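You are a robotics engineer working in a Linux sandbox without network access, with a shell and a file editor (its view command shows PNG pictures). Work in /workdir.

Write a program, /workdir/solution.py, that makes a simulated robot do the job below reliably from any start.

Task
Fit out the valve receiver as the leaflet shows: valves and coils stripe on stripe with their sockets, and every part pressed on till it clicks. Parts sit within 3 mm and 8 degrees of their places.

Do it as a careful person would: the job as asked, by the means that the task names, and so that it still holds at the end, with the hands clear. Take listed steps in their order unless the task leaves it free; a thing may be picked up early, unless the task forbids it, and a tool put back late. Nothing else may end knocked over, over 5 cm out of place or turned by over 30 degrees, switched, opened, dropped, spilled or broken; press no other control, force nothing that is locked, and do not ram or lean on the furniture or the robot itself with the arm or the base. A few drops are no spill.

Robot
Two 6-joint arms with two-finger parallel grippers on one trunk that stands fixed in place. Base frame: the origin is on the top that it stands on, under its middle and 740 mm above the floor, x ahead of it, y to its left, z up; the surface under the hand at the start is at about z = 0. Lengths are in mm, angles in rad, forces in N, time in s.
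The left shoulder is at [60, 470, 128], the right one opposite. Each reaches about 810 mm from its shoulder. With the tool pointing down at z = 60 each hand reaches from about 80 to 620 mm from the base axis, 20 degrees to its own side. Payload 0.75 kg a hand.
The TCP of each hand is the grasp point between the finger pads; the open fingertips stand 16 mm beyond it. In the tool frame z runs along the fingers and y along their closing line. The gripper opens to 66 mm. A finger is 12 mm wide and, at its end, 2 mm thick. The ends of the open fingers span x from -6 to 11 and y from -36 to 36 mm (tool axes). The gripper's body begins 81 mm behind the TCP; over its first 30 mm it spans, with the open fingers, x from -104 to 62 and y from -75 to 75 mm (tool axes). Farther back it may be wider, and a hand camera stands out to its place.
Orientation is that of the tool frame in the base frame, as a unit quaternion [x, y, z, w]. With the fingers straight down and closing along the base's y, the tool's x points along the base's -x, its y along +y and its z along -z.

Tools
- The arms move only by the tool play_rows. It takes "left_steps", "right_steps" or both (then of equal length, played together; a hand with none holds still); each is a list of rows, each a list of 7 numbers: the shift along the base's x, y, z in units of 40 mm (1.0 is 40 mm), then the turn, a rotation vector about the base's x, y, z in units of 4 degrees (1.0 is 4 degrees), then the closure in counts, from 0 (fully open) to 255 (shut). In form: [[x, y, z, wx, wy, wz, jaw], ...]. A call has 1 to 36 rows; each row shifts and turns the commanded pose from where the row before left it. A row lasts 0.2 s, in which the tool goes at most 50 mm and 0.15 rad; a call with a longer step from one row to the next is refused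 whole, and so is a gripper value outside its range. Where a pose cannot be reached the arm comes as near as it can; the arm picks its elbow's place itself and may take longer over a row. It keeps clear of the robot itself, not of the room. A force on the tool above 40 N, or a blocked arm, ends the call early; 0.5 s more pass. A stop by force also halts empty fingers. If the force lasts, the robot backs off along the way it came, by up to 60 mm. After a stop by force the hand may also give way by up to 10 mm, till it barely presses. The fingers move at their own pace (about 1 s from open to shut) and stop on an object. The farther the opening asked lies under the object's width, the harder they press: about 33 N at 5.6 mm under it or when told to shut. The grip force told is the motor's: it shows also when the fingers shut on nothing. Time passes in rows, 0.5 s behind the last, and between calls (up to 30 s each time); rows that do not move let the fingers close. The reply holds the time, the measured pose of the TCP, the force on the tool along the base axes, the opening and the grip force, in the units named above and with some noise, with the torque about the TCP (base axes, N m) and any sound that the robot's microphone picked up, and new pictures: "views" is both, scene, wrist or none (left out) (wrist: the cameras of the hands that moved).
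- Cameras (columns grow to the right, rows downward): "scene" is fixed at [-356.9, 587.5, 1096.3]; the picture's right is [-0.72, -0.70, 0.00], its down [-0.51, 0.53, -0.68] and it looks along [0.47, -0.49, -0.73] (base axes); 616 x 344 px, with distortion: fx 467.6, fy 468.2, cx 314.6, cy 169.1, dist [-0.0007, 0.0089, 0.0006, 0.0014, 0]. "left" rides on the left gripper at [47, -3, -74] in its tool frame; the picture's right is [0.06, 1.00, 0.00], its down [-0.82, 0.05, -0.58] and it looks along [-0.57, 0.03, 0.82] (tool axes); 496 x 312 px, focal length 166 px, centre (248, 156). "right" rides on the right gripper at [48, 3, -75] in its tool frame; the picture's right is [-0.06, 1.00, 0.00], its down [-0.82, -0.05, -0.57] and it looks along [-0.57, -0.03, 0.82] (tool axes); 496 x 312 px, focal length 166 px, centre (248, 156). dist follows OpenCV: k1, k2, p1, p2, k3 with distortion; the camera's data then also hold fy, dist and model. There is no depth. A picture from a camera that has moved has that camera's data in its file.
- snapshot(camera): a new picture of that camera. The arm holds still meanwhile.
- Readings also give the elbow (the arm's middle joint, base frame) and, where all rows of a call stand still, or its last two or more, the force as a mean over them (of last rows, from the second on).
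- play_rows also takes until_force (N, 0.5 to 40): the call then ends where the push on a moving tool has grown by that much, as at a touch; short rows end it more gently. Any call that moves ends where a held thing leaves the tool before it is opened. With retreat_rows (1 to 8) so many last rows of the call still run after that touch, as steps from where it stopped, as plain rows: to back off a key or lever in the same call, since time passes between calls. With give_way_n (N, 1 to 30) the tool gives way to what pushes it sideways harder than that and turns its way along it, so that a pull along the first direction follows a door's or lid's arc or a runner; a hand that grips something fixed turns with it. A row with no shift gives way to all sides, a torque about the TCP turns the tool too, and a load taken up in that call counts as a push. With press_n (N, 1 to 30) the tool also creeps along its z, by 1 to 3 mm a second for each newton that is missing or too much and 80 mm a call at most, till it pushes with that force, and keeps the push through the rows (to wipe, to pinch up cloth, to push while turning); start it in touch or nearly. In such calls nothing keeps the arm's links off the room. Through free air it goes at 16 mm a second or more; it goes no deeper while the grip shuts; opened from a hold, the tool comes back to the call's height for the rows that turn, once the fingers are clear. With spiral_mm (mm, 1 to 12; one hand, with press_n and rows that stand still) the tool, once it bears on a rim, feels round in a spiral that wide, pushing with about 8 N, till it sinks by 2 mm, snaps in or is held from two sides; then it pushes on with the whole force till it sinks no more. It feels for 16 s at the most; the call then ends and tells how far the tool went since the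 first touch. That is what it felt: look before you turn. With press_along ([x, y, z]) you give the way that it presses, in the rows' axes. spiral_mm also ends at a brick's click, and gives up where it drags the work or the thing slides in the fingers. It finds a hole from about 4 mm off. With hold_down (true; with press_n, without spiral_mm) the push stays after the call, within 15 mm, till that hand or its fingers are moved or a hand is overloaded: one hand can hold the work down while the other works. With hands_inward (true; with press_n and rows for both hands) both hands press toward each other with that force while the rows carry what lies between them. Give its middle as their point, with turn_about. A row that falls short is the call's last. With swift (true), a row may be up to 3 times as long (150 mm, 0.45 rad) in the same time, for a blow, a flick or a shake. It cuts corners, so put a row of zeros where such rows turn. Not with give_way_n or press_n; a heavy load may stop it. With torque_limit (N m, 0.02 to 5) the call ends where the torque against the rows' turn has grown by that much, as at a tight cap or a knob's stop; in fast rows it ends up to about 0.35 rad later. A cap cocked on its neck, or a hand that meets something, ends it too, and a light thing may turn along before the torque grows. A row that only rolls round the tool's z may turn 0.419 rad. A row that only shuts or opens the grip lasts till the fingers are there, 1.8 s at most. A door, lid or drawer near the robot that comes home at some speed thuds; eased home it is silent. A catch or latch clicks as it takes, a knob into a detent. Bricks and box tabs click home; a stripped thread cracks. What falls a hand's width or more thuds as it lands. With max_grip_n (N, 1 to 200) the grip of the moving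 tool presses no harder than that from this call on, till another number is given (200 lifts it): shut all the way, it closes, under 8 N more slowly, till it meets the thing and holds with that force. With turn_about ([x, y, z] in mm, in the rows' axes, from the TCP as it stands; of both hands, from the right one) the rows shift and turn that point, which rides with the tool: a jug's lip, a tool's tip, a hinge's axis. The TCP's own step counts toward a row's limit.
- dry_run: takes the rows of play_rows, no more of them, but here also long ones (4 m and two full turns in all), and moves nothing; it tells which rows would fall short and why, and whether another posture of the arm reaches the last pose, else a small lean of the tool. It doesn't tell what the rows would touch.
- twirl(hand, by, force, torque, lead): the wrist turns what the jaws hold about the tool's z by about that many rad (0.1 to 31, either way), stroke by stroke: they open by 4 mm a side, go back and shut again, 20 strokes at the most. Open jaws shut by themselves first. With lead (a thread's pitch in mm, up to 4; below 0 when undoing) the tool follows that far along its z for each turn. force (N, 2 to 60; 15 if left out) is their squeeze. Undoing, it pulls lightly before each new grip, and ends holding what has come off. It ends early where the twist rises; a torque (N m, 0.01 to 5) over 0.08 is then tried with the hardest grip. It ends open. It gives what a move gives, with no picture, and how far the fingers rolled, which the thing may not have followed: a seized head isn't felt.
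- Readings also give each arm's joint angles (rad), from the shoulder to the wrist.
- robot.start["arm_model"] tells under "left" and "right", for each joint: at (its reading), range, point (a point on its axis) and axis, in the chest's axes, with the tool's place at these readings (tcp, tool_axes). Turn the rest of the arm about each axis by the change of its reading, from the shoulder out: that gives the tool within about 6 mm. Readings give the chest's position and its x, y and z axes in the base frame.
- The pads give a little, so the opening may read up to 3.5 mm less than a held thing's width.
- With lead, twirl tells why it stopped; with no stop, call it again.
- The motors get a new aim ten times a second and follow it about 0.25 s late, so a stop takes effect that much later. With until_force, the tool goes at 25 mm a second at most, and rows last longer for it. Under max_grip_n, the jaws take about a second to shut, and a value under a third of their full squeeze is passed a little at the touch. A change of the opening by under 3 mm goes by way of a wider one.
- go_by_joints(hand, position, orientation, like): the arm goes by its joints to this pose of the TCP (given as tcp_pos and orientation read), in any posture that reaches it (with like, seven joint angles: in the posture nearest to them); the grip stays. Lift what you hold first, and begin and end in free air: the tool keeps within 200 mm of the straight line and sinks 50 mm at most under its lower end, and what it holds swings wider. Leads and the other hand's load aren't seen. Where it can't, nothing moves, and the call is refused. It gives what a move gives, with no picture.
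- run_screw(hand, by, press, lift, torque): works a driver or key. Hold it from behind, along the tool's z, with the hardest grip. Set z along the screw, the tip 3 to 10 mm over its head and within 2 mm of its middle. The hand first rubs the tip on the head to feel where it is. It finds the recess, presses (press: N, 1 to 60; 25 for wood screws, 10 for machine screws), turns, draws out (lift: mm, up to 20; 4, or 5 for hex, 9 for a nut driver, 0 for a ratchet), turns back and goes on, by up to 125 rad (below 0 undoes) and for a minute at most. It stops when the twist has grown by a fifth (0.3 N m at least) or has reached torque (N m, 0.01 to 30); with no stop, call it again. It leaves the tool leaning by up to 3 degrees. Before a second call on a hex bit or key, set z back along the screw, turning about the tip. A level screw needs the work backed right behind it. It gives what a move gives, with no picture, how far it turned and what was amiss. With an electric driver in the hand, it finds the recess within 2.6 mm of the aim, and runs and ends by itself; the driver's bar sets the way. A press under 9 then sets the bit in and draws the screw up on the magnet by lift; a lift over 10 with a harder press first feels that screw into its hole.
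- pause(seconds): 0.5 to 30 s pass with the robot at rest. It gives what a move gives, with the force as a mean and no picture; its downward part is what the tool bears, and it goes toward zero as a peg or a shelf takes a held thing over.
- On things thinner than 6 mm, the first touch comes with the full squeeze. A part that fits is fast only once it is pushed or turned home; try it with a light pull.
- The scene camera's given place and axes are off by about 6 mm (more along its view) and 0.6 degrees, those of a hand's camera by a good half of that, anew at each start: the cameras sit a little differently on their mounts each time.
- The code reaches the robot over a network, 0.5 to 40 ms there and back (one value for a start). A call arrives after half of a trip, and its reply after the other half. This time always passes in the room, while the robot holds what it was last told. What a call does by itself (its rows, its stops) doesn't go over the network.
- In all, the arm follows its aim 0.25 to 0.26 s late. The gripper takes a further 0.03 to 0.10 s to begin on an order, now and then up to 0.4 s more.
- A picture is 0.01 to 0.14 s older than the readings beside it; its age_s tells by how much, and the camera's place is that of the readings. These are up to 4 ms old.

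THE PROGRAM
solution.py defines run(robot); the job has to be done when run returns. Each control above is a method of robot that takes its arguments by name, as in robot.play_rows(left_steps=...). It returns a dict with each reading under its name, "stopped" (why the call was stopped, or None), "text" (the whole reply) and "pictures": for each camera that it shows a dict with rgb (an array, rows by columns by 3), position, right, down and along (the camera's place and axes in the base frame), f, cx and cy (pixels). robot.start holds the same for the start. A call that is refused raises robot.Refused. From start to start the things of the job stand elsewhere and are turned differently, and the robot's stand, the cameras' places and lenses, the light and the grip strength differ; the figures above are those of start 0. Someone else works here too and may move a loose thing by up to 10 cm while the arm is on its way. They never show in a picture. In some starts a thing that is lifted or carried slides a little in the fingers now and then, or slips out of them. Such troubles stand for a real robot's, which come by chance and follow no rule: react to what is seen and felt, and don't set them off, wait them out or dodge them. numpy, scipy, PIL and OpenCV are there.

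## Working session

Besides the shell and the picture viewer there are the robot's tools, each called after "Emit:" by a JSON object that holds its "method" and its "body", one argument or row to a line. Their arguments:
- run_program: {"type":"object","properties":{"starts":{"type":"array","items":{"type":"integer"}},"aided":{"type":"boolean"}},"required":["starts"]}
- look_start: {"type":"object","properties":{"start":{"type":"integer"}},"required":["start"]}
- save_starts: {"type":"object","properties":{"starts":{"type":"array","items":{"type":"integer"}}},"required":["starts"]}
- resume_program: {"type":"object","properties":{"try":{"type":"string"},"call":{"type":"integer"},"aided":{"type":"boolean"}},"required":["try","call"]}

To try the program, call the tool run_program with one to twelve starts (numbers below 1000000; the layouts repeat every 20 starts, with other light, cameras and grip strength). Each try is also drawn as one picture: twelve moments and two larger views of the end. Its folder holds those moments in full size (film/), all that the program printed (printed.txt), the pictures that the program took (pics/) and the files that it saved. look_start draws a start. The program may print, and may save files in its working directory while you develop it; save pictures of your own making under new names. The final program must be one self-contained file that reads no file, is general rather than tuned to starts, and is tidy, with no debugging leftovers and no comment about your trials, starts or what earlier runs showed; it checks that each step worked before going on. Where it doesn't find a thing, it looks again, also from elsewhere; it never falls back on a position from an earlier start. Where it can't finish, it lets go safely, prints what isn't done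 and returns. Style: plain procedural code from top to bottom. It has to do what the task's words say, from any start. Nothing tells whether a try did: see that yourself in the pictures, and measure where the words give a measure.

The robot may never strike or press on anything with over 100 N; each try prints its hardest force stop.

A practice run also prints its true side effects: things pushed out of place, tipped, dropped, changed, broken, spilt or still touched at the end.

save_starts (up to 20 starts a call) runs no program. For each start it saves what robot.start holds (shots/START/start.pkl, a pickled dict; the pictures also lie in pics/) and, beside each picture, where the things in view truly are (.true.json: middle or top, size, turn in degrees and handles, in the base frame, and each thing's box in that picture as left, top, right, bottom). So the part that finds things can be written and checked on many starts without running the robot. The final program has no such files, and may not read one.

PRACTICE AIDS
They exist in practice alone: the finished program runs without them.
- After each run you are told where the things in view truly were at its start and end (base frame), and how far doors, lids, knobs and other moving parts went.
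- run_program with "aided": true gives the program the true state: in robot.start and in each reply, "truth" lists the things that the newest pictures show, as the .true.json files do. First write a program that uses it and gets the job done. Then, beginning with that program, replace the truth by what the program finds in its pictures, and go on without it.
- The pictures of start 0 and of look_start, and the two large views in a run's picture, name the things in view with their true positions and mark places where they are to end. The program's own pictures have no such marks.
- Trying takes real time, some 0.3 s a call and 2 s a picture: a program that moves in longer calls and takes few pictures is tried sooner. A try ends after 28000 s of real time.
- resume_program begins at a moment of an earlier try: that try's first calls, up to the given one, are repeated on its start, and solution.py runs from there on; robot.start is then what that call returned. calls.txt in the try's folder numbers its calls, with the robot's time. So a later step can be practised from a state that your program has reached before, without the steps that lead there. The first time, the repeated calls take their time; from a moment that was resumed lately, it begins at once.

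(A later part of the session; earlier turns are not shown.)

```bash
cd /workdir; cat src/10_geometry.py src/20_things.py src/30_arms.py
```

```text
"""Fits out the valve receiver: valves, cans, coils, crystals and knobs, in the leaflet's order."""
from types import SimpleNamespace as Record

import cv2
import numpy as np

# ---------------------------------------------------------------- poses

UP = np.array([0.0, 0.0, 1.0])


def pose(rotation=np.eye(3), position=(0, 0, 0)):
    m = np.zeros(np.broadcast_shapes(rotation.shape[:-2], np.shape(position)[:-1]) + (4, 4))
    m[..., :3, :3], m[..., :3, 3], m[..., 3, 3] = rotation, position, 1
    return m


def shift(x, y, z):
    return pose(position=(x, y, z))


def turn(vector):
    return cv2.Rodrigues(np.asarray(vector, float))[0]


def turn_vector(rotation):
    sine = np.array([rotation[2, 1] - rotation[1, 2], rotation[0, 2] - rotation[2, 0],
                     rotation[1, 0] - rotation[0, 1]]) / 2
    size, cosine = np.linalg.norm(sine), (np.trace(rotation) - 1) / 2
    if cosine < -0.99:
        return cv2.Rodrigues(np.ascontiguousarray(rotation))[0].ravel()
    return sine * np.arctan2(size, cosine) / max(size, 1e-12)


def plane_turn(a, i, j):
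    m = np.zeros(np.shape(a) + (3, 3)) + np.eye(3)
    m[..., i, i], m[..., i, j], m[..., j, i], m[..., j, j] = np.cos(a), -np.sin(a), np.sin(a), np.cos(a)
    return m


def rx(a):
    return plane_turn(a, 1, 2)


def ry(a):
    return plane_turn(a, 2, 0)


def rz(a):
    return plane_turn(a, 0, 1)


def inverse(m):
    back = np.swapaxes(m[..., :3, :3], -1, -2)
    return pose(back, -(back @ m[..., :3, 3:])[..., 0])


def apply(m, points):
    origin = m[..., :3, 3] if np.ndim(points) == 1 else m[..., None, :3, 3]
    return np.asarray(points) @ np.swapaxes(m[..., :3, :3], -1, -2) + origin


def nudged(m, step):
    """m turned about its own origin by step[:3] and shifted by step[3:], in the outer axes."""
    return pose(turn(step[:3]) @ m[:3, :3], m[:3, 3] + step[3:])


def difference(a, b):
    """The step for which nudged(b, step) is a."""
    return np.r_[turn_vector(a[:3, :3] @ b[:3, :3].T), a[:3, 3] - b[:3, 3]]


def raised(m, height):
    return shift(0, 0, height) @ m


def unit(v):
    return v / np.maximum(np.linalg.norm(v, axis=-1, keepdims=True), 1e-12)


def wrap(a):
    return (a + np.pi) % (2 * np.pi) - np.pi


def leaning(heading, lean):
    """Tool axes: fingers down, then leant towards the heading with the camera underneath (degrees)."""
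    return rz(np.radians(heading)) @ ry(np.pi - np.radians(lean))


# ---------------------------------------------------------------- solids

GLASS, MIRROR = (115, 120, 118), (125, 125, 125)


def tinted(colour):
    return colour + 0.4 * (GLASS - colour)


def box(x0, x1, y0, y1, z0, z1, side=(0, 0, 0), top=None):
    return Record(round=False, pose=shift((x0 + x1) / 2, (y0 + y1) / 2, (z0 + z1) / 2),
                  size=np.array([x1 - x0, y1 - y0, z1 - z0]) / 2, side=side, top=top or side)


def cone(x, y, z0, z1, r0, r1, side=(0, 0, 0), top=None):
    return Record(round=True, pose=shift(x, y, z0), size=np.array([z1 - z0, r0, r1], float),
                  side=side, top=top or side)


def placed(m, solids):
    return [Record(round=s.round, pose=m @ s.pose, size=s.size, side=s.side, top=s.top) for s in solids]


def bounds(s):
    """Middle and radius of a ball round the solid."""
    if s.round:
        return s.pose[:3, 3] + s.pose[:3, 2] * s.size[0] / 2, np.hypot(s.size[0] / 2, s.size[1:].max())
    return s.pose[:3, 3], np.linalg.norm(s.size)


def distance(solids, points, far=40.0):
    """Signed distance of each point from the nearest solid, up to far."""
    best = np.full(len(points), far)
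    if not len(points):
        return best
    low, high = points.min(0) - far, points.max(0) + far
    for s in solids:
        middle, radius = bounds(s)
        if (middle + radius < low).any() or (middle - radius > high).any():
            continue
        p = (points - s.pose[:3, 3]) @ s.pose[:3, :3]
        if s.round:
            height, r0, r1 = s.size
            radius = r0 + (r1 - r0) * np.clip(p[:, 2] / height, 0, 1)
            out = np.stack([np.hypot(p[:, 0], p[:, 1]) - radius, np.abs(p[:, 2] - height / 2) - height / 2])
        else:
            out = (np.abs(p) - s.size).T
        best = np.minimum(best, np.sqrt((np.maximum(out, 0) ** 2).sum(0)) + np.minimum(out.max(0), 0))
    return best


def ray_hits(s, origin, rays):
    """Distance along each ray to the solid, and whether it meets an end face."""
    o = (origin - s.pose[:3, 3]) @ s.pose[:3, :3]
    d = rays @ s.pose[:3, :3]
    d = np.where(np.abs(d) < 1e-9, 1e-9, d)
    if not s.round:
        entry = (-np.sign(d) * s.size - o) / d
        near, far = entry.max(1), ((np.sign(d) * s.size - o) / d).min(1)
        return np.where((near < far) & (near > 0), near, np.inf), entry.argmax(1) == 2
    height, r0, r1 = s.size
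    slope = (r1 - r0) / height
    radius = r0 + slope * o[2]
    a = d[:, 0] ** 2 + d[:, 1] ** 2 - (slope * d[:, 2]) ** 2
    b = o[0] * d[:, 0] + o[1] * d[:, 1] - radius * slope * d[:, 2]
    root = b * b - a * (o[0] ** 2 + o[1] ** 2 - radius ** 2)
    wall = (-b - np.sqrt(np.maximum(root, 0))) / np.where(np.abs(a) < 1e-12, 1e-12, a)
    z = o[2] + wall * d[:, 2]
    wall = np.where((root > 0) & (z >= 0) & (z <= height) & (wall > 0), wall, np.inf)
    upward = d[:, 2] > 0
    end = (np.where(upward, 0, height) - o[2]) / d[:, 2]
    inside = np.hypot(o[0] + end * d[:, 0], o[1] + end * d[:, 1]) <= np.where(upward, r0, r1)
    end = np.where(inside & (end > 0), end, np.inf)
    return np.minimum(wall, end), end < wall


def cast(solids, origin, rays):
    """Distance, index and colour of the first opaque solid that each ray meets, and whether glass is before it."""
    depth, index, colour = np.full(len(rays), np.inf), np.full(len(rays), -1), np.full((len(rays), 3), 110.0)
    glass = depth.copy()
    for i, s in enumerate(solids):
        middle, radius = bounds(s)
        to = middle - origin
        spare = to @ to - radius ** 2
        near = np.nonzero(rays @ to > np.sqrt(spare))[0] if spare > 0 else np.arange(len(rays))
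        if len(near) and s.side is GLASS:
            glass[near] = np.minimum(glass[near], ray_hits(s, origin, rays[near])[0])
        elif len(near):
            t, end = ray_hits(s, origin, rays[near])
            first = t < depth[near]
            near = near[first]
            depth[near], index[near] = t[first], i
            colour[near] = np.where(end[first, None], s.top, s.side)
    return depth, index, np.where((glass < depth)[:, None], tinted(colour), colour), glass < depth


def outline(s, origin, spacing):
    """Points and tangents along the edges of the solid as seen from origin, spacing (rad) apart."""
    o = (origin - s.pose[:3, 3]) @ s.pose[:3, :3]
    step = np.clip(spacing * np.linalg.norm(o), 0.5, 12)
    lines, points, tangents = [], [np.zeros((0, 3))], [np.zeros((0, 3))]
    if s.round:
        height, r0, r1 = s.size
        for z, r in ((0, r0), (height, r1))[int(height < 1):]:
            a = np.linspace(0, 2 * np.pi, int(np.clip(2 * np.pi * r / step, 6, 64)), endpoint=False)
            points.append(np.stack([r * np.cos(a), r * np.sin(a), z + 0 * a], 1))
            tangents.append(np.stack([-np.sin(a), np.cos(a), 0 * a], 1))
        cosine = (r0 + (r1 - r0) * o[2] / height) / max(np.hypot(o[0], o[1]), 1e-6)
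        for sign in (-1, 1) if abs(cosine) < 1 else ():
            out = rz(np.arctan2(o[1], o[0]) + sign * np.arccos(cosine))[:, 0]
            lines.append((out * r0, out * r1 + UP * height))
    else:
        for along, b, c in ((0, 1, 2), (1, 2, 0), (2, 0, 1)):
            for sb, sc in ((-1, -1), (-1, 1), (1, -1), (1, 1)):
                if o[b] * sb > s.size[b] or o[c] * sc > s.size[c]:
                    middle, half = np.zeros(3), np.eye(3)[along] * s.size[along]
                    middle[b], middle[c] = sb * s.size[b], sc * s.size[c]
                    lines.append((middle - half, middle + half))
    for a, b in lines:
        count = int(min(np.linalg.norm(b - a) / step, 60))
        if count:
            points.append(a + (np.arange(count)[:, None] + 0.5) / count * (b - a))
            tangents.append(np.tile(unit(b - a), (count, 1)))
    return apply(s.pose, np.vstack(points)), np.vstack(tangents) @ s.pose[:3, :3].T


def skin(s, step):
    """Points spread over the surface of the solid."""
    if s.round:
        height, r0, r1 = s.size
        a = np.linspace(0, 2 * np.pi, 12, endpoint=False)
        rings = [np.stack([r * np.cos(a), r * np.sin(a), t * height + 0 * a], 1)
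                 for t in np.linspace(0, 1, int(height / step) + 2) for r in [r0 + (r1 - r0) * t]]
        return apply(s.pose, np.vstack(rings + [[0, 0, 0], [0, 0, height]]))
    grid = np.stack(np.meshgrid(*[np.linspace(-h, h, int(2 * h / step) + 2) for h in s.size]), -1).reshape(-1, 3)
    return apply(s.pose, grid[(np.abs(grid) > s.size - 1e-6).any(1)])


# ---------------------------------------------------------------- the receiver, from the middle of its work board

BOARD_TOP, DECK, SOCKET_TOP, HOLDER_TOP, RING_TOP, RING_FOOT = 9.0, 59.0, 74.3, 71.2, 24.3, 11.0
SOCKETS = {"V1": (58, 116), "RED": (58, 52), "V2": (58, -12), "GREEN": (0, 84), "OUTPUT": (-2, 14), "RECT": (-8, -56)}
HOLDERS = {"BLUE": (-62, 40), "YELLOW": (-62, -16)}
SHAFTS = {"GAIN": (-58, 112), "TUNE": (-58, -100)}
RINGS = [(-5, 190), (-5, 255), (-5, -186), (-5, -252), (98, -184), (98, -250)]
SLOTS = [(-100, -252), (-100, -186)]
TABLE = [box(-150, 900, -900, 900, -40, 0, (165, 158, 140))]
PAPER = (165, 161, 152)
LEAFLET = [box(0, 193, -210, 210, 0, 4, PAPER)] + placed(pose(ry(np.radians(27)), (10.5, 0, 2)),
                                                         [box(0, 1, -210, 210, 0, 297, PAPER)])


def receiver_solids():
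    """The board with its rings and slots, and the bare chassis."""
    wood, wood_side = (145, 114, 80), (60, 46, 33)
    solids = [box(-158, 158, -287.5, 287.5, 0, BOARD_TOP, (110, 85, 58), (58, 80, 100)),
              box(-87.2, 87.2, -144, 144, BOARD_TOP, DECK, (42, 47, 48), (98, 103, 99)),
              box(22.3, 81.6, -137.6, -68.6, DECK, 120, (25, 25, 25), (42, 42, 42)),
              cone(-16, -123.7, DECK, 101.4, 13, 13, (75, 75, 73), (125, 125, 122)),
              box(-155.6, -146, -55.2, 55.2, BOARD_TOP, BOARD_TOP + 0.2, (185, 185, 175))]
    for x, y in SOCKETS.values():
        solids += [cone(x, y, DECK, SOCKET_TOP, 17.5, 17.5, (32, 21, 16), (70, 48, 40)),
                   cone(x, y, SOCKET_TOP, SOCKET_TOP + 0.1, 3.9, 3.9, (10, 8, 8)),
                   cone(x - 14.1, y, SOCKET_TOP, SOCKET_TOP + 0.2, 1.9, 1.9, (190, 185, 175)),
                   box(x - 17.9, x - 17, y - 1.7, y + 1.7, DECK + 1.5, SOCKET_TOP - 1.2, (140, 138, 130))]
    for (x, y), label in zip(HOLDERS.values(), ((48, 66, 115), (165, 128, 45))):
        solids += [box(x - 7.6, x + 7.6, y - 15, y + 15, DECK, HOLDER_TOP, (105, 100, 90), (215, 212, 197)),
                   box(x - 17, x - 11, y - 15, y + 15, DECK, DECK + 0.2, label)]
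    for x, y in SHAFTS.values():
        solids += [cone(x, y, DECK, DECK + 4.6, 6.3, 6.3, (55, 46, 27), (110, 86, 40)),
                   cone(x, y, DECK + 4.6, DECK + 20.5, 2.6, 2.6, (72, 68, 60), (135, 135, 133))]
    for x, y in RINGS:
        solids += [cone(x, y, BOARD_TOP, RING_TOP, 14.9, 14.9, wood_side, wood),
                   cone(x, y, RING_TOP, RING_TOP + 0.1, 11.4, 11.4, (45, 41, 35))]
    for x, y in SLOTS:
        solids += [box(x + d - 3.5, x + d + 3.5, y - 15, y + 15, BOARD_TOP, 20.7, wood_side, wood) for d in (-5.4, 5.4)]
    return solids


# ---------------------------------------------------------------- the parts: foot at the origin, stripe towards -y

BLACK, STEEL, WHITE, COPPER = (32, 31, 30), (140, 140, 138), (200, 200, 190), (100, 50, 18)


def lathe(profile, side, top=None):
    return [cone(0, 0, z0, z1, r0, r1, side, top) for (z0, r0), (z1, r1) in zip(profile, profile[1:]) if z1 > z0]


def octal_base(radius, colour):
    return lathe([(14.7, radius), (30.6, radius)], colour) + lathe([(1, 3.7), (14.7, 3.7)], colour)


def electrodes(low, high, width, depth, mica):
    discs = [cone(0, 0, z - 0.2, z + 0.2, mica, mica, (95, 95, 92)) for z in (low, high)]
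    return discs + [box(-width / 2, width / 2, -depth / 2, depth / 2, low, high, (35, 35, 37))]


def new_kind(name, solids, hull, holds, **traits):
    """holds: heights and widths at which to grip. entry: the way from the first touch to the seat. stripe: its radius.
    symmetry: the turn after which it fits again. bite: how far the fingertips may pass its axis when it lies."""
    points = np.vstack([skin(s, 12) for s in hull])
    usual = dict(stripe=None, symmetry=360, turn_step=15, entry=13, bite=12, best_slant=24, best_height=22,
                 pins=14.7, length=points[:, 2].max(), widest=2 * points[:, 0].max(), lying=points[:, 1].max())
    return Record(name=name, solids=solids, hull=hull, points=points, holds=holds, **{**usual, **traits})


def small_valve():
    solids = (octal_base(15.25, BLACK) + lathe([(30.6, 14.2), (70.8, 14.1), (75.5, 12.8)], GLASS)
              + electrodes(41.2, 66.5, 12.7, 7, 9) + lathe([(75.5, 12.7), (79.6, 9.3), (82.1, 3.7)], (60, 62, 63)))
    hull = lathe([(0, 10), (14, 10), (14, 15), (30, 15), (30, 14), (72, 14), (82, 7)], BLACK)
    return new_kind("small valve", solids, hull, [(24.5, 30), (38, 28), (52, 28), (65, 28)], stripe=15.7)


def tall_valve():
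    bulb = [(30.6, 15.3), (50, 20), (64, 22.2), (78, 20), (91, 15.3), (102, 14.4)]
    solids = (octal_base(16.6, (75, 36, 28)) + lathe(bulb, GLASS) + electrodes(40.8, 82.2, 20, 10, 13.1)
              + lathe([(102, 14.3), (109, 10.5), (112, 5)], (60, 62, 63)))
    hull = lathe([(0, 10), (14, 10), (14, 16.5), (34, 16.5)] + bulb[1:4] + [(102, 15), (112, 8)], BLACK)
    return new_kind("tall valve", solids, hull, [(24, 33), (64, 44), (97, 32)], stripe=17)


def metal_valve():
    body = [(30.6, 16.5), (33.7, 16.5), (33.7, 12.9), (81, 12.9), (84.3, 10.8)]
    hull = lathe([(0, 10), (14, 10), (14, 15), (30.6, 15)] + body, BLACK)
    return new_kind("black metal valve", octal_base(15.3, BLACK) + lathe(body, BLACK), hull,
                    [(23.5, 30.3), (46, 26), (60, 26), (73, 26)], stripe=15.7)


def coil(name, colour, winding):
    solids = (octal_base(15.3, colour) + lathe([(30.6, 15), (78, 15), (78, 16.8), (80.3, 16.8)], colour)
              + lathe([(z, 15.4) for z in winding], COPPER))
    hull = lathe([(0, 10), (14, 10), (14, 15), (77, 15), (77, 16.5), (80, 16.5)], BLACK)
    return new_kind(name, solids, hull, [(24.5, 30), (37, 30), (52, 30), (66, 30)], stripe=15.7)


def crystal(name, colour):
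    solids = [box(-10.1, 10.1, -4.8, 4.8, 10.2, 38.8, colour), box(-7.8, 7.8, -5, 5, 16.4, 35.1, MIRROR)]
    solids += [cone(x, 0, 0.3, 10.2, 0.8, 0.8, MIRROR) for x in (-6.2, 6.2)]
    return new_kind(name, solids, [solids[0], box(-7, 7, -2, 2, 0, 10)], [(18, 20), (24, 20), (31, 20)],
                    symmetry=180, turn_step=90, pins=10.2, entry=9.5, bite=3.2, best_slant=45, best_height=24)


def can():
    solids = lathe([(0, 21.1), (91.5, 21.1), (93, 19.5)], MIRROR)
    return new_kind("screening can", solids, solids, [(22, 42), (38, 42), (54, 42), (70, 42)], symmetry=15, entry=86, pins=0,
                    best_slant=32, best_height=50)


def knob():
    body = lathe([(0, 15), (17, 14.7), (21, 12.3)], BLACK)
    return new_kind("fluted knob", body + lathe([(21, 8.5), (21.2, 8.5)], STEEL), body, [(10, 30)], symmetry=15,
                    entry=14, pins=0.1, best_slant=20, best_height=7)


KINDS = {kind.name: kind for kind in (
    small_valve(), can(), coil("green coil", (28, 85, 42), (37.5, 47)), coil("red coil", (140, 36, 32), (37.2, 55.2)),
    metal_valve(), tall_valve(), crystal("yellow crystal", (140, 108, 25)), crystal("blue crystal", (30, 44, 100)),
    knob())}

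# the leaflet's steps: which kind goes where, and how high its foot then is
STEPS = [("small valve", SOCKETS["V1"], 61), ("small valve", SOCKETS["V2"], 61),
         ("screening can", SOCKETS["V1"], 59), ("screening can", SOCKETS["V2"], 59),
         ("red coil", SOCKETS["RED"], 61), ("green coil", SOCKETS["GREEN"], 61),
         ("tall valve", SOCKETS["OUTPUT"], 61), ("black metal valve", SOCKETS["RECT"], 61),
         ("yellow crystal", HOLDERS["YELLOW"], 61.7), ("blue crystal", HOLDERS["BLUE"], 61.7),
         ("fluted knob", SHAFTS["GAIN"], 65.8), ("fluted knob", SHAFTS["TUNE"], 65.8)]


def new_part(kind, m):
    """evidence: for a stripe at each degree round it. promise, ends: how sure its pose is, and which end is which."""
    return Record(kind=kind, pose=m, stripe=0.0, evidence=np.zeros(360), views=[], hand=None, seated=False,
                  lost=False, trusted=False, promise=0.0, ends=0.0, failures=[], second_thoughts=0)


# ---------------------------------------------------------------- arms

SHOULDERS = {"left": np.array([60.0, 470, 128]), "right": np.array([60.0, -470, 128])}
UPPER_ARM, FOREARM, HAND_LENGTH = np.array([59.55, 0, 300]), 300.0, 199.75
JOINT_LOW = np.array([-2.6, -1.7, 0.55, -2.9, 0.3, -2.95])
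JOINT_HIGH = np.array([2.6, 1.17, 2.75, 2.9, 2.13, 2.95])
JOINT_PLAY = np.array([0.004, 0.014, 0.009, 0.004, 0.0045, 0.0045])
JOINT_STIFFNESS = np.array([100e3, 240e3, 380e3, 70e3, 110e3, 9e3])
FULL_OPENING, ELBOW_ROOM, SWOOP, STILL = 66.0, 100.0, 24.0, np.zeros(6)
HAND_BODY = [box(-32, 30, -75, 75, -116, -81), box(34, 62, -14, 14, -97, -71),
             box(-110, -58, -22, 22, -146, -97), box(-38, 38, -38, 38, -215, -116)]
BODY_POINTS = np.vstack([skin(s, 22) for s in HAND_BODY])
# cross-sections of a finger: z, x from and to, y from and to beyond half the opening
FINGER = np.array([[16, -3, 10, 0, 2.5], [8, -6, 11, 0.7, 5.5], [0, -8, 13, 1.5, 9], [-12, -12, 15, 2.7, 14],
                   [-26, -16, 18, 4, 19.5], [-39, -21, 21, 5.5, 25], [-48, -25, 27, 6.5, 27],
                   [-58, -25, 25, 7.5, 28], [-70, -23, 21, 8, 28]])
FINGER_POINTS = np.array([(x, y, z) for z, x0, x1, y0, y1 in FINGER for x in (x0, (x0 + x1) / 2, x1)
                          for y in (y0, y1)])

robot = None
world = Record(reading={}, clicked=False, hands={}, parts=[], missing=[name for name, _, _ in STEPS], board=None,
               receiver=[], fixtures=[], heights=None, latched=0, last_pop=None)


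def forward(side, q):
    upper = rz(q[..., 0]) @ ry(q[..., 1])
    fore = upper @ ry(q[..., 2])
    rotation = fore @ rz(q[..., 3]) @ ry(q[..., 4]) @ rz(q[..., 5])
    return pose(rotation, SHOULDERS[side] + upper @ UPPER_ARM + fore[..., 2] * FOREARM + rotation[..., 2] * HAND_LENGTH)


def backward(side, m):
    """Joint angles (elbow up) for tool poses; the elbow is straight where the arm is too short."""
    x, y, z = np.moveaxis(m[..., :3, 3] - HAND_LENGTH * m[..., :3, 2] - SHOULDERS[side], -1, 0)
    upper, offset = np.linalg.norm(UPPER_ARM), np.arctan2(UPPER_ARM[0], UPPER_ARM[2])
    cosine = np.clip((x * x + y * y + z * z - upper ** 2 - FOREARM ** 2) / (2 * upper * FOREARM), -1, 1)
    waist, bend = np.arctan2(y, x), np.arccos(cosine)
    shoulder = np.arctan2(np.hypot(x, y), z) - offset - np.arctan2(FOREARM * np.sin(bend), upper + FOREARM * cosine)
    w = ry(-shoulder - bend - offset) @ rz(-waist) @ m[..., :3, :3]
    return np.stack([waist, shoulder, bend + offset, np.arctan2(w[..., 1, 2], w[..., 0, 2]),
                     np.arccos(np.clip(w[..., 2, 2], -1, 1)), np.arctan2(w[..., 2, 1], -w[..., 2, 0])], -1)


def tool_pose(reading, side):
    quaternion = unit(np.array(reading[side + "_orientation"]))
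    half = np.arctan2(np.linalg.norm(quaternion[:3]), quaternion[3])
    return pose(turn(2 * half * unit(quaternion[:3])), reading[side + "_tcp_pos"])


def jacobian(side, q):
    """How the tool is nudged by each joint."""
    upper, fore = rz(q[0]) @ ry(q[1]), rz(q[0]) @ ry(q[1] + q[2])
    tip = forward(side, q)
    axes = np.array([UP, upper[:, 1], upper[:, 1], fore[:, 2], (fore @ rz(q[3]))[:, 1], tip[:3, 2]])
    wrist = tip[:3, 3] - HAND_LENGTH * tip[:3, 2]
    points = np.array([SHOULDERS[side]] * 2 + [SHOULDERS[side] + upper @ UPPER_ARM] + [wrist] * 3)
    return np.vstack([axes.T, np.cross(axes, tip[:3, 3] - points).T])


def read_joints(hand):
    """The joint angles, refined by the more exact reading of the tool's position."""
    q = np.array(world.reading[hand.side + "_joint angles"])[[0, 1, 3, 4, 5, 6]]
    if hand.side == "left":
        q = q * [-1, 1, 1, -1, 1, -1]
    weight = np.array([1, 1, 1, 0.008, 0.008, 0.008])
    slope = jacobian(hand.side, q) * weight[:, None]
    miss = difference(tool_pose(world.reading, hand.side), forward(hand.side, q)) * weight
    return q + np.linalg.solve(slope.T @ slope + np.eye(6), slope.T @ miss)


def opening(hand):
    return world.reading[hand.side + "_gripper_width"]


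def base_error(hand, errors):
    return nudged(shift(*SHOULDERS[hand.side]), errors[6:12]) @ shift(*-SHOULDERS[hand.side])


def tool_at(hand, q, errors=None):
    """Where the tool truly is at these readings. errors: of the joints, the arm's base and the camera's mount."""
    errors = hand.errors if errors is None else errors
    return base_error(hand, errors) @ forward(hand.side, q + errors[:6])


def tool(hand):
    return tool_at(hand, read_joints(hand))


def mount(hand, errors=None):
    return nudged(hand.mount, (hand.errors if errors is None else errors)[12:])


def joints_for(hand, m):
    """The readings at which the tool truly is at m."""
    return backward(hand.side, inverse(base_error(hand, hand.errors)) @ m) - hand.errors[:6]


def leeway(q):
    """How far the joints are from the ends of their ranges, and the elbow from leaning too far out towards a wall."""
    behind = np.minimum(UPPER_ARM[0] * np.cos(q[..., 1]) + UPPER_ARM[2] * np.sin(q[..., 1]), 0)
    elbow = (ELBOW_ROOM + behind * np.abs(np.sin(q[..., 0]))) / 150
    return np.minimum(np.minimum(q - JOINT_LOW, JOINT_HIGH - q).min(-1), elbow)


def finger_points(width):
    one = FINGER_POINTS + np.multiply.outer(width, [[0, 0.5, 0]])
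    return np.concatenate([one, one * [1, -1, 1]], -2)


def jaw_count(width):
    return float(np.clip(255 * (1 - width / FULL_OPENING), 0, 255))


def take_reply(reply):
    """Keeps the readings, and counts the parts that are heard to snap in or to pop out."""
    world.reading = {**world.reading, "stopped": None, **reply}
    for sound in str(reply.get("heard")).split(","):
        change = ("snap" in sound or "click" in sound) - ("pop" in sound)
        if change:
            world.latched, world.clicked = world.latched + change, change > 0
        if change < 0:
            world.last_pop = np.array([reply[side + "_tcp_pos"] for side in SHOULDERS])
    return world.reading


def play(hand, rows, **options):
    return take_reply(robot.play_rows(**{hand.side + "_steps": rows}, **options))


def drive(hand, path, rest=0, **options):
    """Plays a path of joint readings, leading each joint by its play so that friction does not hold it back."""
    q = read_joints(hand)
    for start in range(0, len(path), 32):
        before, slack, rows = q, hand.slack, []
        aim = forward(hand.side, q + slack)
        for target in path[start:start + 32]:
            moving = np.abs(target - q) > 0.0006
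            slack = np.where(moving, np.sign(target - q) * JOINT_PLAY, slack)
            q = np.where(moving, target, q)
            step = difference(forward(hand.side, q + slack), aim)
            aim = forward(hand.side, q + slack)
            count = int(max(np.linalg.norm(step[:3]) / 0.148, np.linalg.norm(step[3:]) / 49.5)) + 1
            rows += [[*step[3:] / 40 / count, *np.degrees(step[:3]) / 4 / count, hand.jaw]] * count
        rows += [[0, 0, 0, 0, 0, 0, hand.jaw]] * rest * (start + 32 >= len(path))
        for first in range(0, len(rows), 36):
            if play(hand, rows[first:first + 36], **options)["stopped"]:
                break
        reached = read_joints(hand)
        hand.slack = np.where(np.abs(reached - before) > 0.03, slack,
                              np.clip(slack + q - reached, -1.2 * JOINT_PLAY, 1.2 * JOINT_PLAY))
        if world.reading["stopped"]:
            return False
        q = reached
    return True


def line_path(hand, start, goal, step=25.0):
    """Joint readings along a straight line of the tool, or None if the arm cannot follow it."""
    change = difference(goal, start)
    count = int(max(np.linalg.norm(change[3:]) / step, np.linalg.norm(change[:3]) / (0.004 * step))) + 1
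    path = joints_for(hand, np.array([nudged(start, change * i / count) for i in range(count + 1)]))
    return list(path[1:]) if leeway(path[1:]).min() > 0 and np.abs(np.diff(path, axis=0)).max() < 0.6 else None


def joint_path(hand, start, goal):
    poses = forward(hand.side, np.linspace(start, goal, 7))
    steps = np.array([difference(a, b) for a, b in zip(poses, poses[1:])])
    count = int(6 * max(np.linalg.norm(steps[:, :3], axis=1).max() / 0.13,
                        np.linalg.norm(steps[:, 3:], axis=1).max() / 42)) + 1
    return list(np.linspace(start, goal, count + 1)[1:])


def move(step):
    return np.r_[0, 0, 0, step]


def nudge(hand, steps, **options):
    """Plays steps of the tool, each a turn and a shift in the base's axes."""
    rows = []
    for step in steps:
        count = int(max(np.linalg.norm(step[:3]) / 0.135, np.linalg.norm(step[3:]) / 30)) + 1
        rows += [[*step[3:] / 40 / count, *np.degrees(step[:3]) / 4 / count, hand.jaw]] * count
    return play(hand, rows, **options)


def push(hand):
    """How much more the tool is borne than when it last came down freely."""
    return world.reading[hand.side + "_ft_force"][2] - hand.idle


def outward(hand):
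    return unit((tool(hand)[:3, 3] - SHOULDERS[hand.side]) * [1, 1, 0])


def swoop(hand, goal, sway):
    """Rises and comes down again on goal; coming the same way each time, the joints' friction repeats itself. Tells
    whether the tool got near without meeting anything."""
    way = joints_for(hand, np.array([raised(tool(hand), SWOOP), raised(goal, SWOOP), goal]))
    if (way < JOINT_LOW - 0.12).any() or (way > JOINT_HIGH + 0.05).any() or np.abs(way - read_joints(hand)).max() > 0.8:
        return False
    up, aside = move(UP * SWOOP), move(np.cross(UP, outward(hand)) * sway)
    nudge(hand, [up, difference(goal, tool(hand)) + aside, -aside - up / 4] + [-up / 4] * 3 + [STILL])
    hand.slack = np.clip(np.linalg.solve(jacobian(hand.side, read_joints(hand)), -up), -JOINT_PLAY, JOINT_PLAY)
    borne = hand.idle + push(hand)
    hand.idle = min(borne, 4)
    return not world.reading["stopped"] and borne < 9 and np.linalg.norm(tool(hand)[:3, 3] - goal[:3, 3]) < 26


def set_opening(hand, width):
    hand.jaw = jaw_count(width)
    nudge(hand, [STILL] * 2, max_grip_n=200)
```

```bash
cd /workdir; cat src/70_handling.py
```

```text
# ---------------------------------------------------------------- picking up, putting down and pressing home

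TOUCH, STEADY_PULL = 6.0, 26.0
# where to try for a hole next, forwards and sideways from where it is seen
SEARCH = ((0, 0), (0, 0), (2.5, 0), (-2.5, 0), (0, 1.5), (0, -1.5))


def note(*words):
    pass


def offset(hand, aim):
    """How the held part, or else the tool, lies against where the tool's pose aim would put it."""
    return difference(tool(hand) @ hand.grip, aim @ hand.grip)


def come_down(hand, goal, tolerance, sway=5.0):
    """Brings the tool over goal within the tolerance, a little above it. Tells whether that worked."""
    for attempt in range(6):
        if not swoop(hand, raised(goal, 4 if attempt else 8), sway):
            return False
        off = offset(hand, goal)
        note("swoop", off[3:], np.degrees(off[:3]), hand.idle)
        if max(np.hypot(*off[3:5]) / tolerance, off[5] / 14, np.linalg.norm(off[:3]) / 0.03) < 1 + 0.2 * attempt:
            return True
    return False


def lower(hand, goal, slack):
    """Goes on down to within slack of goal's height, unless something bears the hand. Returns the height left."""
    above = offset(hand, goal)[5]
    for _ in range(14):
        if above < slack:
            break
        if above > 28:
            step = 12
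            slide(hand, raised(goal, above - step), 6.0)
        else:
            step = np.clip(0.8 * above, 2.5, 6)
            nudge(hand, [move(-UP * step / 2)] * 2 + [STILL])
        before, above = above, offset(hand, goal)[5]
        note("lower", offset(hand, goal)[3:], push(hand))
        if push(hand) > TOUCH and before - above < 0.6 * step or world.reading["stopped"]:
            break
    return above


def rock(hand, step, radius, twist):
    """Nudges the held part by step while its foot goes round a circle and it twists about the upright."""
    a = np.radians(np.arange(0, 360, 60))
    circle = np.c_[0 * a, 0 * a, twist * np.sin(a), radius * np.cos(a), radius * np.sin(a), 0 * a]
    nudge(hand, np.diff(np.vstack([STILL, circle, STILL]), axis=0) + step / 7,
          turn_about=list(tool(hand)[:3, :3] @ hand.grip[:3, 3]))


def bearing(hand, force):
    """The step about the held part's foot by which the soft arm pulls it upwards with this much more force."""
    slope = jacobian(hand.side, read_joints(hand))
    slope[3:] += np.cross(slope[:3].T, tool(hand)[:3, :3] @ hand.grip[:3, 3]).T
    return slope @ (slope[5] * force / JOINT_STIFFNESS)


def bear(hand, start, force, radius):
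    """Pulls upwards with this much more force while keeping the part in line with start. Returns the step made."""
    step = bearing(hand, force) - 0.4 * offset(hand, start) * [1, 1, 1, 1, 1, 0]
    rock(hand, step, radius, 0.025 * radius)
    return step


def feel_in(hand, aim, inside):
    """Lowers the held part, and rubs it round lightly if it is borne too soon. Tells whether it got below inside."""
    lower(hand, aim, min(inside - 2, 4))
    for rub in range(3):
        off = offset(hand, aim)
        if off[5] < inside or off[5] > 28 or world.clicked:
            break
        step = bearing(hand, np.clip(push(hand) - TOUCH - 1, -3, 3)) - off * [0.5, 0.5, 0, 0.7, 0.7, 0]
        rock(hand, step, 2 + rub, 0.07 + 0.035 * rub)
        note("rub", offset(hand, aim)[3:], np.degrees(offset(hand, aim)[:3]), push(hand))
    return offset(hand, aim)[5] < inside


def push_home(hand, force, radius):
    """Rocks the part down until it clicks or the push is this hard, and eases off again."""
    start, strain = tool(hand), 0
    for _ in range(7):
        if world.clicked or push(hand) > force or offset(hand, start)[5] < -12 or world.reading["stopped"]:
            break
        strain += bear(hand, start, -3.5, radius)
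        note("push", offset(hand, start)[3:], np.degrees(offset(hand, start)[:3]), push(hand))
    if push(hand) > TOUCH / 2:
        rock(hand, offset(hand, start) - strain + bearing(hand, 2), 0, 0)


def press_on(hand, aim):
    """Pushes the part home, taking a fresh grip after each push; a low grip is moved up, as the fingertips may rest on
    the socket. Tells whether the part clicked and stayed so when let go."""
    seated, width = aim @ hand.grip, opening(hand) + 6.5
    for force in (12, 14, 20):
        push_home(hand, force, 1.5)
        set_opening(hand, width)
        note("opened", offset(hand, aim)[3:], world.clicked)
        if world.clicked:
            return True
        if apply(inverse(seated) @ tool(hand), PAD)[2] < hand.held.kind.best_height + 1:
            nudge(hand, [move(5 * UP)])
        set_opening(hand, 0)
        hand.grip = inverse(tool(hand)) @ seated
        if opening(hand) < width - 12:
            break
    return False


def lift_off(hand):
    """Draws the gripped part upwards, and if it is caught, out with a steady pull that is too weak to lift the board.
    Tells whether it came free."""
    start, strain = tool(hand), move(20 * UP)
    nudge(hand, [strain / 2] * 2 + [STILL])
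    for _ in range(22):
        note("lift", offset(hand, start)[3:], push(hand))
        if offset(hand, start)[5] > 4 and push(hand) > -13 or world.reading["stopped"]:
            return True
        strain += bear(hand, start, np.clip(push(hand) + STEADY_PULL, -8, 8), 0)
        if push(hand) < 6 - STEADY_PULL:
            take_reply(robot.pause(seconds=8))
    rock(hand, offset(hand, start) - strain, 0, 0)
    return False


def roomiest(ground, kind, m, width):
    """The opening, and the tool's pose at or just above m, that leave the fingers the most room."""
    options = [(min(width + more, FULL_OPENING), raised(m, lift * kind.bite), penalty + 3 * lift + 40 * (lift > 0.5))
               for more, penalty in ((32, 0), (WIDE, 0.7), (12, 2.2), (NARROW, 5)) for lift in (0, 0.15, 0.3, 0.45, 0.8)]
    costs = np.array([ROOM_COST[hand_room(ground, goal, gap)] + penalty for gap, goal, penalty in options])
    return options[costs.argmin() if costs.min() < NEVER else -2][:2]


def look_before(hand, ground, m):
    """Takes the open hand to where its camera overlooks the grasp m. Tells whether it got there."""
    poses = [raised(m @ shift(10, 0, -back), lift) for lift in (0, 25, 50) for back in (60, 85)]
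    poses = np.concatenate([poses, tool_at(hand, ladder(hand, joints_for(hand, m))[3:])])
    good = (leeway(joints_for(hand, poses)) > 0.01) & (hand_room(ground, poses, FULL_OPENING) >= 4)
    hand.jaw = 0.0
    return good.any() and travel(hand, ground, poses[good.argmax()])


def still_there(part, hand):
    """Looks at the part. Tells whether it lies about as it was thought to."""
    before = part.pose
    part.lost = not see_part(part, look(hand)) and not part.trusted
    change = difference(part.pose, before)
    note("seen", change[3:], np.degrees(change[:3]), "stripe", part.evidence.max(), np.degrees(part.stripe), part.ends)
    return not part.lost and np.linalg.norm(change[3:]) < 9 and np.linalg.norm(change[:3]) < 0.3


def let_go(hand, width):
    """Opens the fingers and lifts the hand clear."""
    part = hand.held
    set_opening(hand, width)
    hand.held, hand.grip, part.hand, part.views = None, np.eye(4), None, []
    rise(hand, terrain())


def lose(hand):
    """Lets go of a part that has slipped out of the fingers or will not stay as it is, to be looked for."""
    part = hand.held
    part.pose, part.lost = tool(hand) @ hand.grip, True
    part.pose[2, 3] = 0
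    let_go(hand, FULL_OPENING)


def check_grip(hand):
    """Looks how the part lies in the fingers. Returns the view, or None if the part has slipped out."""
    view = look(hand)
    narrowest = min(2 * hand.held.kind.lying, *(width for _, width in hand.held.kind.holds))
    if opening(hand) < 0.4 * narrowest or world.reading[hand.side + "_grasp_force"] < 8:
        lose(hand)
        return None
    view.shows_part = see_grip(hand, view)
    note("grip", view.quality, opening(hand), hand.grip[:3, 3], hand.grip[:3, 2], "stripe", hand.held.evidence.max(), np.degrees(hand.held.stripe))
    return view


def pick_up(part, choice):
    """Grips the part and lifts it. Tells whether it hangs in the fingers."""
    hand, ground = choice.hand, terrain([part])
    width, goal = roomiest(ground, part.kind, part.pose @ choice.approach, choice.passing)
    hand.jaw = jaw_count(width)
    if not travel(hand, terrain(), raised(goal, 28)) or not still_there(part, hand):
        return False
    width, goal = roomiest(ground, part.kind, part.pose @ choice.approach, choice.passing)
    hand.jaw, part.trusted = jaw_count(width), False
    note("pick", "open", width, "pose", part.pose[:3, 3], part.pose[:3, 2])
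    sway = 5 if lies(part.pose) else np.clip((width - choice.passing) / 2 - 5, 0, 5)
    near = come_down(hand, goal, 1.8, sway) or (np.abs(offset(hand, goal)[3:]) < [3, 3, 10]).all()
    if not near or lower(hand, goal, 1) + (goal - part.pose @ choice.approach)[2, 3] > 1 + 0.9 * part.kind.bite:
        rise(hand, terrain())
        return False
    grip = inverse(choice.grasp) @ choice.approach @ inverse(tool(hand)) @ part.pose
    set_opening(hand, 0)
    hand.held, part.hand = part, hand
    hand.grip = shift(0, -apply(grip, apply(choice.grasp, PAD) * UP)[1], 0) @ grip
    note("shut", opening(hand), "expected", choice.width)
    if not choice.width - 6 < opening(hand) < choice.width + 4 or not lift_off(hand):
        let_go(hand, width)
        return False
    rise(hand, ground)
    return check_grip(hand) is not None


def line_up(hand, ground, view, poses, entry, tolerance):
    """Brings the held part just over the nearest of these poses. Returns the tool's pose that would put it there, going
    by the view, or None if it cannot be done."""
    nearest = poses[((tool(hand) @ hand.grip)[:3, :3] * poses[:, :3, :3]).sum((1, 2)).argmax()]
    aim = tool_at(hand, view.joints) @ inverse(frame_of(view, True)) @ nearest @ inverse(hand.grip)
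    free = hand_room(ground, raised(aim, 6), opening(hand)) > 0 and leeway(joints_for(hand, aim)) > -0.02
    note("line up", aim, free)
    sure = view.shows_part or not entry
    return aim if free and sure and come_down(hand, raised(aim, entry + 2), tolerance) else None


def put_down(hand, ground, m):
    """Sets the held part down in the pose m, which may be in a ring. Tells whether that worked."""
    part, entry = hand.held, 0 if lies(m) else height_at(ground[..., 0], m[:3, 3]) - m[2, 3]
    if not travel(hand, ground, raised(m, entry + 24) @ inverse(hand.grip)):
        return False
    for _ in range(3):
        view = check_grip(hand)
        aim = view and line_up(hand, ground, view, m[None], entry, 1.5 if entry else 4)
        if aim is None:
            return False
        if (not entry or feel_in(hand, aim, 6)) and lower(hand, aim, 1) < (5 if entry else 9):
            note("down", offset(hand, aim)[3:], np.degrees(offset(hand, aim)[:3]), push(hand))
            part.pose = shift(*offset(hand, aim)[3:5] * (not entry), 0) @ m
            let_go(hand, roomiest(ground, part.kind, aim, part.kind.widest)[0])
            return True
        slide(hand, raised(aim, entry + 18), 8.0)
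    return False


def lay_aside(hand):
    """Sets the held part down on any free place, however it lies in the fingers."""
    ground = terrain()
    points = np.vstack([apply(hand.grip, hand.held.kind.points), finger_points(FULL_OPENING)])
    for spot in free_spots(ground, 40, 10):
        for heading in (0, 45, -45, 90, -90):
            m = pose(leaning(heading, 0), spot + UP * points[:, 2].max())
            if hand_room(ground, raised(m, 2), FULL_OPENING) > 2 and travel(hand, ground, raised(m, 20)):
                swoop(hand, raised(m, 12), 0)
                lower(hand, m, 1)
                return lose(hand)
    lose(hand)


def leave_seated(hand, ground, seated):
    """Lets go of the part that has been pressed home, and looks whether it stays in this pose."""
    part = hand.held
    part.pose = seated
    let_go(hand, roomiest(ground, part.kind, tool(hand), part.kind.widest - 2)[0])
    see_part(part, look(hand))
    note("left", difference(part.pose, seated)[3:], np.degrees(difference(part.pose, seated)[:3]))
    if np.linalg.norm(middle_of(part) - apply(seated, UP * part.kind.length / 2)) < 7:
        part.pose, part.seated = seated, True


def press_home(hand, ground, seat):
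    """Fits the held part into its seat and lets go of it, or else keeps it in the hand."""
    part, kind, barred = hand.held, hand.held.kind, 0
    poses = seat_poses(part, seat) @ inverse(hand.grip)
    if not travel(hand, ground, raised(poses[fitting_cost([hand], ground, kind, poses, seat)[0].argmin()], kind.entry + 22)):
        return
    for forwards, sideways in SEARCH:
        view = check_grip(hand)
        if view is None or kind.stripe and not stripe_seen(part):
            return
        across = tool(hand)[:3, 1] * [1, 1, 0]
        place = shift(*sideways * across + forwards * np.cross(across, UP)) @ seat
        aim = line_up(hand, ground, view, seat_poses(part, place), kind.entry, 1.0)
        if aim is None:
            return
        world.clicked = False
        seated = pose((aim @ hand.grip)[:3, :3], seat[:3, 3])
        if feel_in(hand, aim, min(kind.entry - 3.5, 7.5)):
            if press_on(hand, aim):
                return leave_seated(hand, ground, seated)
            if not lift_off(hand):
                return lose(hand)
        barred += offset(hand, aim)[5] > 60
        slide(hand, raised(aim, kind.entry + 18), 8.0)
        if barred == 2:  # only the closed end of a can is borne so high
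            hand.grip = hand.grip @ end_for_end(kind)
            return


def touch_top(part):
    """Sets the shut fingertips of a hand on top of the part. Returns the hand and how far below that top it met
    anything, or None if no hand gets there."""
    hands, above, leans = list(world.hands.values()), middle_of(part) + 200 * UP, np.array([0, 12, 25, 38])
    top = above - UP * cast(placed(part.pose, part.kind.hull), above, -UP[None])[0][0]
    poses = pose(leaning(HEADINGS[:, None], leans), top) @ shift(-6, 0, -16)
    costs = access_cost(hands, terrain([part]), part.kind, poses, -NARROW, 52) + 0.06 * leans
    index, heading, lean = np.unravel_index(costs.argmin(), costs.shape)
    hand, goal = hands[index], poses[heading, lean]
    park(other_hand(hand), terrain())
    hand.jaw = jaw_count(2)
    if costs.min() >= NEVER or not travel(hand, terrain(), raised(goal, 40)):
        return None
    look(hand)
    if not come_down(hand, raised(goal, 4), 2.0):
        rise(hand, terrain())
        return None
    return hand, 14 - lower(hand, raised(goal, -14), 1)


def press_again():
    """If a part was heard to pop out, presses on those that a hand was then near, until one clicks."""
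    seated = [part for part in world.parts if part.seated]
    covered = [part.pose[:2, 3] for part in seated if part.kind.pins == 0]
    bare = [part for part in seated if not part.kind.stripe
            or all(np.linalg.norm(part.pose[:2, 3] - place) > 5 for place in covered)]
    if world.latched < len(seated):
        bare.sort(key=lambda part: np.linalg.norm(world.last_pop[:, :2] - part.pose[:2, 3], axis=1).min())
    for part in bare[:6]:
        touch = world.latched < sum(other.seated for other in seated) and touch_top(part)
        if touch:
            hand, sunk = touch
            world.clicked = world.latched >= len(seated)
            if sunk > 9:
                part.seated, part.lost = False, True
            else:
                push_home(hand, 14, 0)
            note("again", part.kind.name, sunk, world.latched)
            rise(hand, terrain())
    world.latched = sum(part.seated for part in seated)


def drag_out(part):
    """Draws a part that cannot be gripped towards open ground, under the shut fingertips."""
    ground, points, ways = terrain([part]), apply(part.pose, part.kind.points), SPINS[:, :3, 0] * 32
    passed = points + np.array([0.3, 0.6, 1])[:, None, None, None] * ways[:, None]
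    climb = (height_at(ground[..., 0], passed) - passed[..., 2]).max((0, 2)).clip(0)
    reach = np.min([np.linalg.norm(middle_of(part) + ways - at, axis=1) for at in SHOULDERS.values()], 0)
    room = margins_kept(ground, passed[-1], -2) - climb - reach / 100
    touch = touch_top(part)
    note("drag", ways[room.argmax()], touch and touch[1])
    if touch:
        nudge(touch[0], [move(ways[room.argmax()] / 10)] * 10, press_n=5, press_along=[0, 0, -1])
        rise(touch[0], terrain())
    part.lost, part.failures = True, []
```

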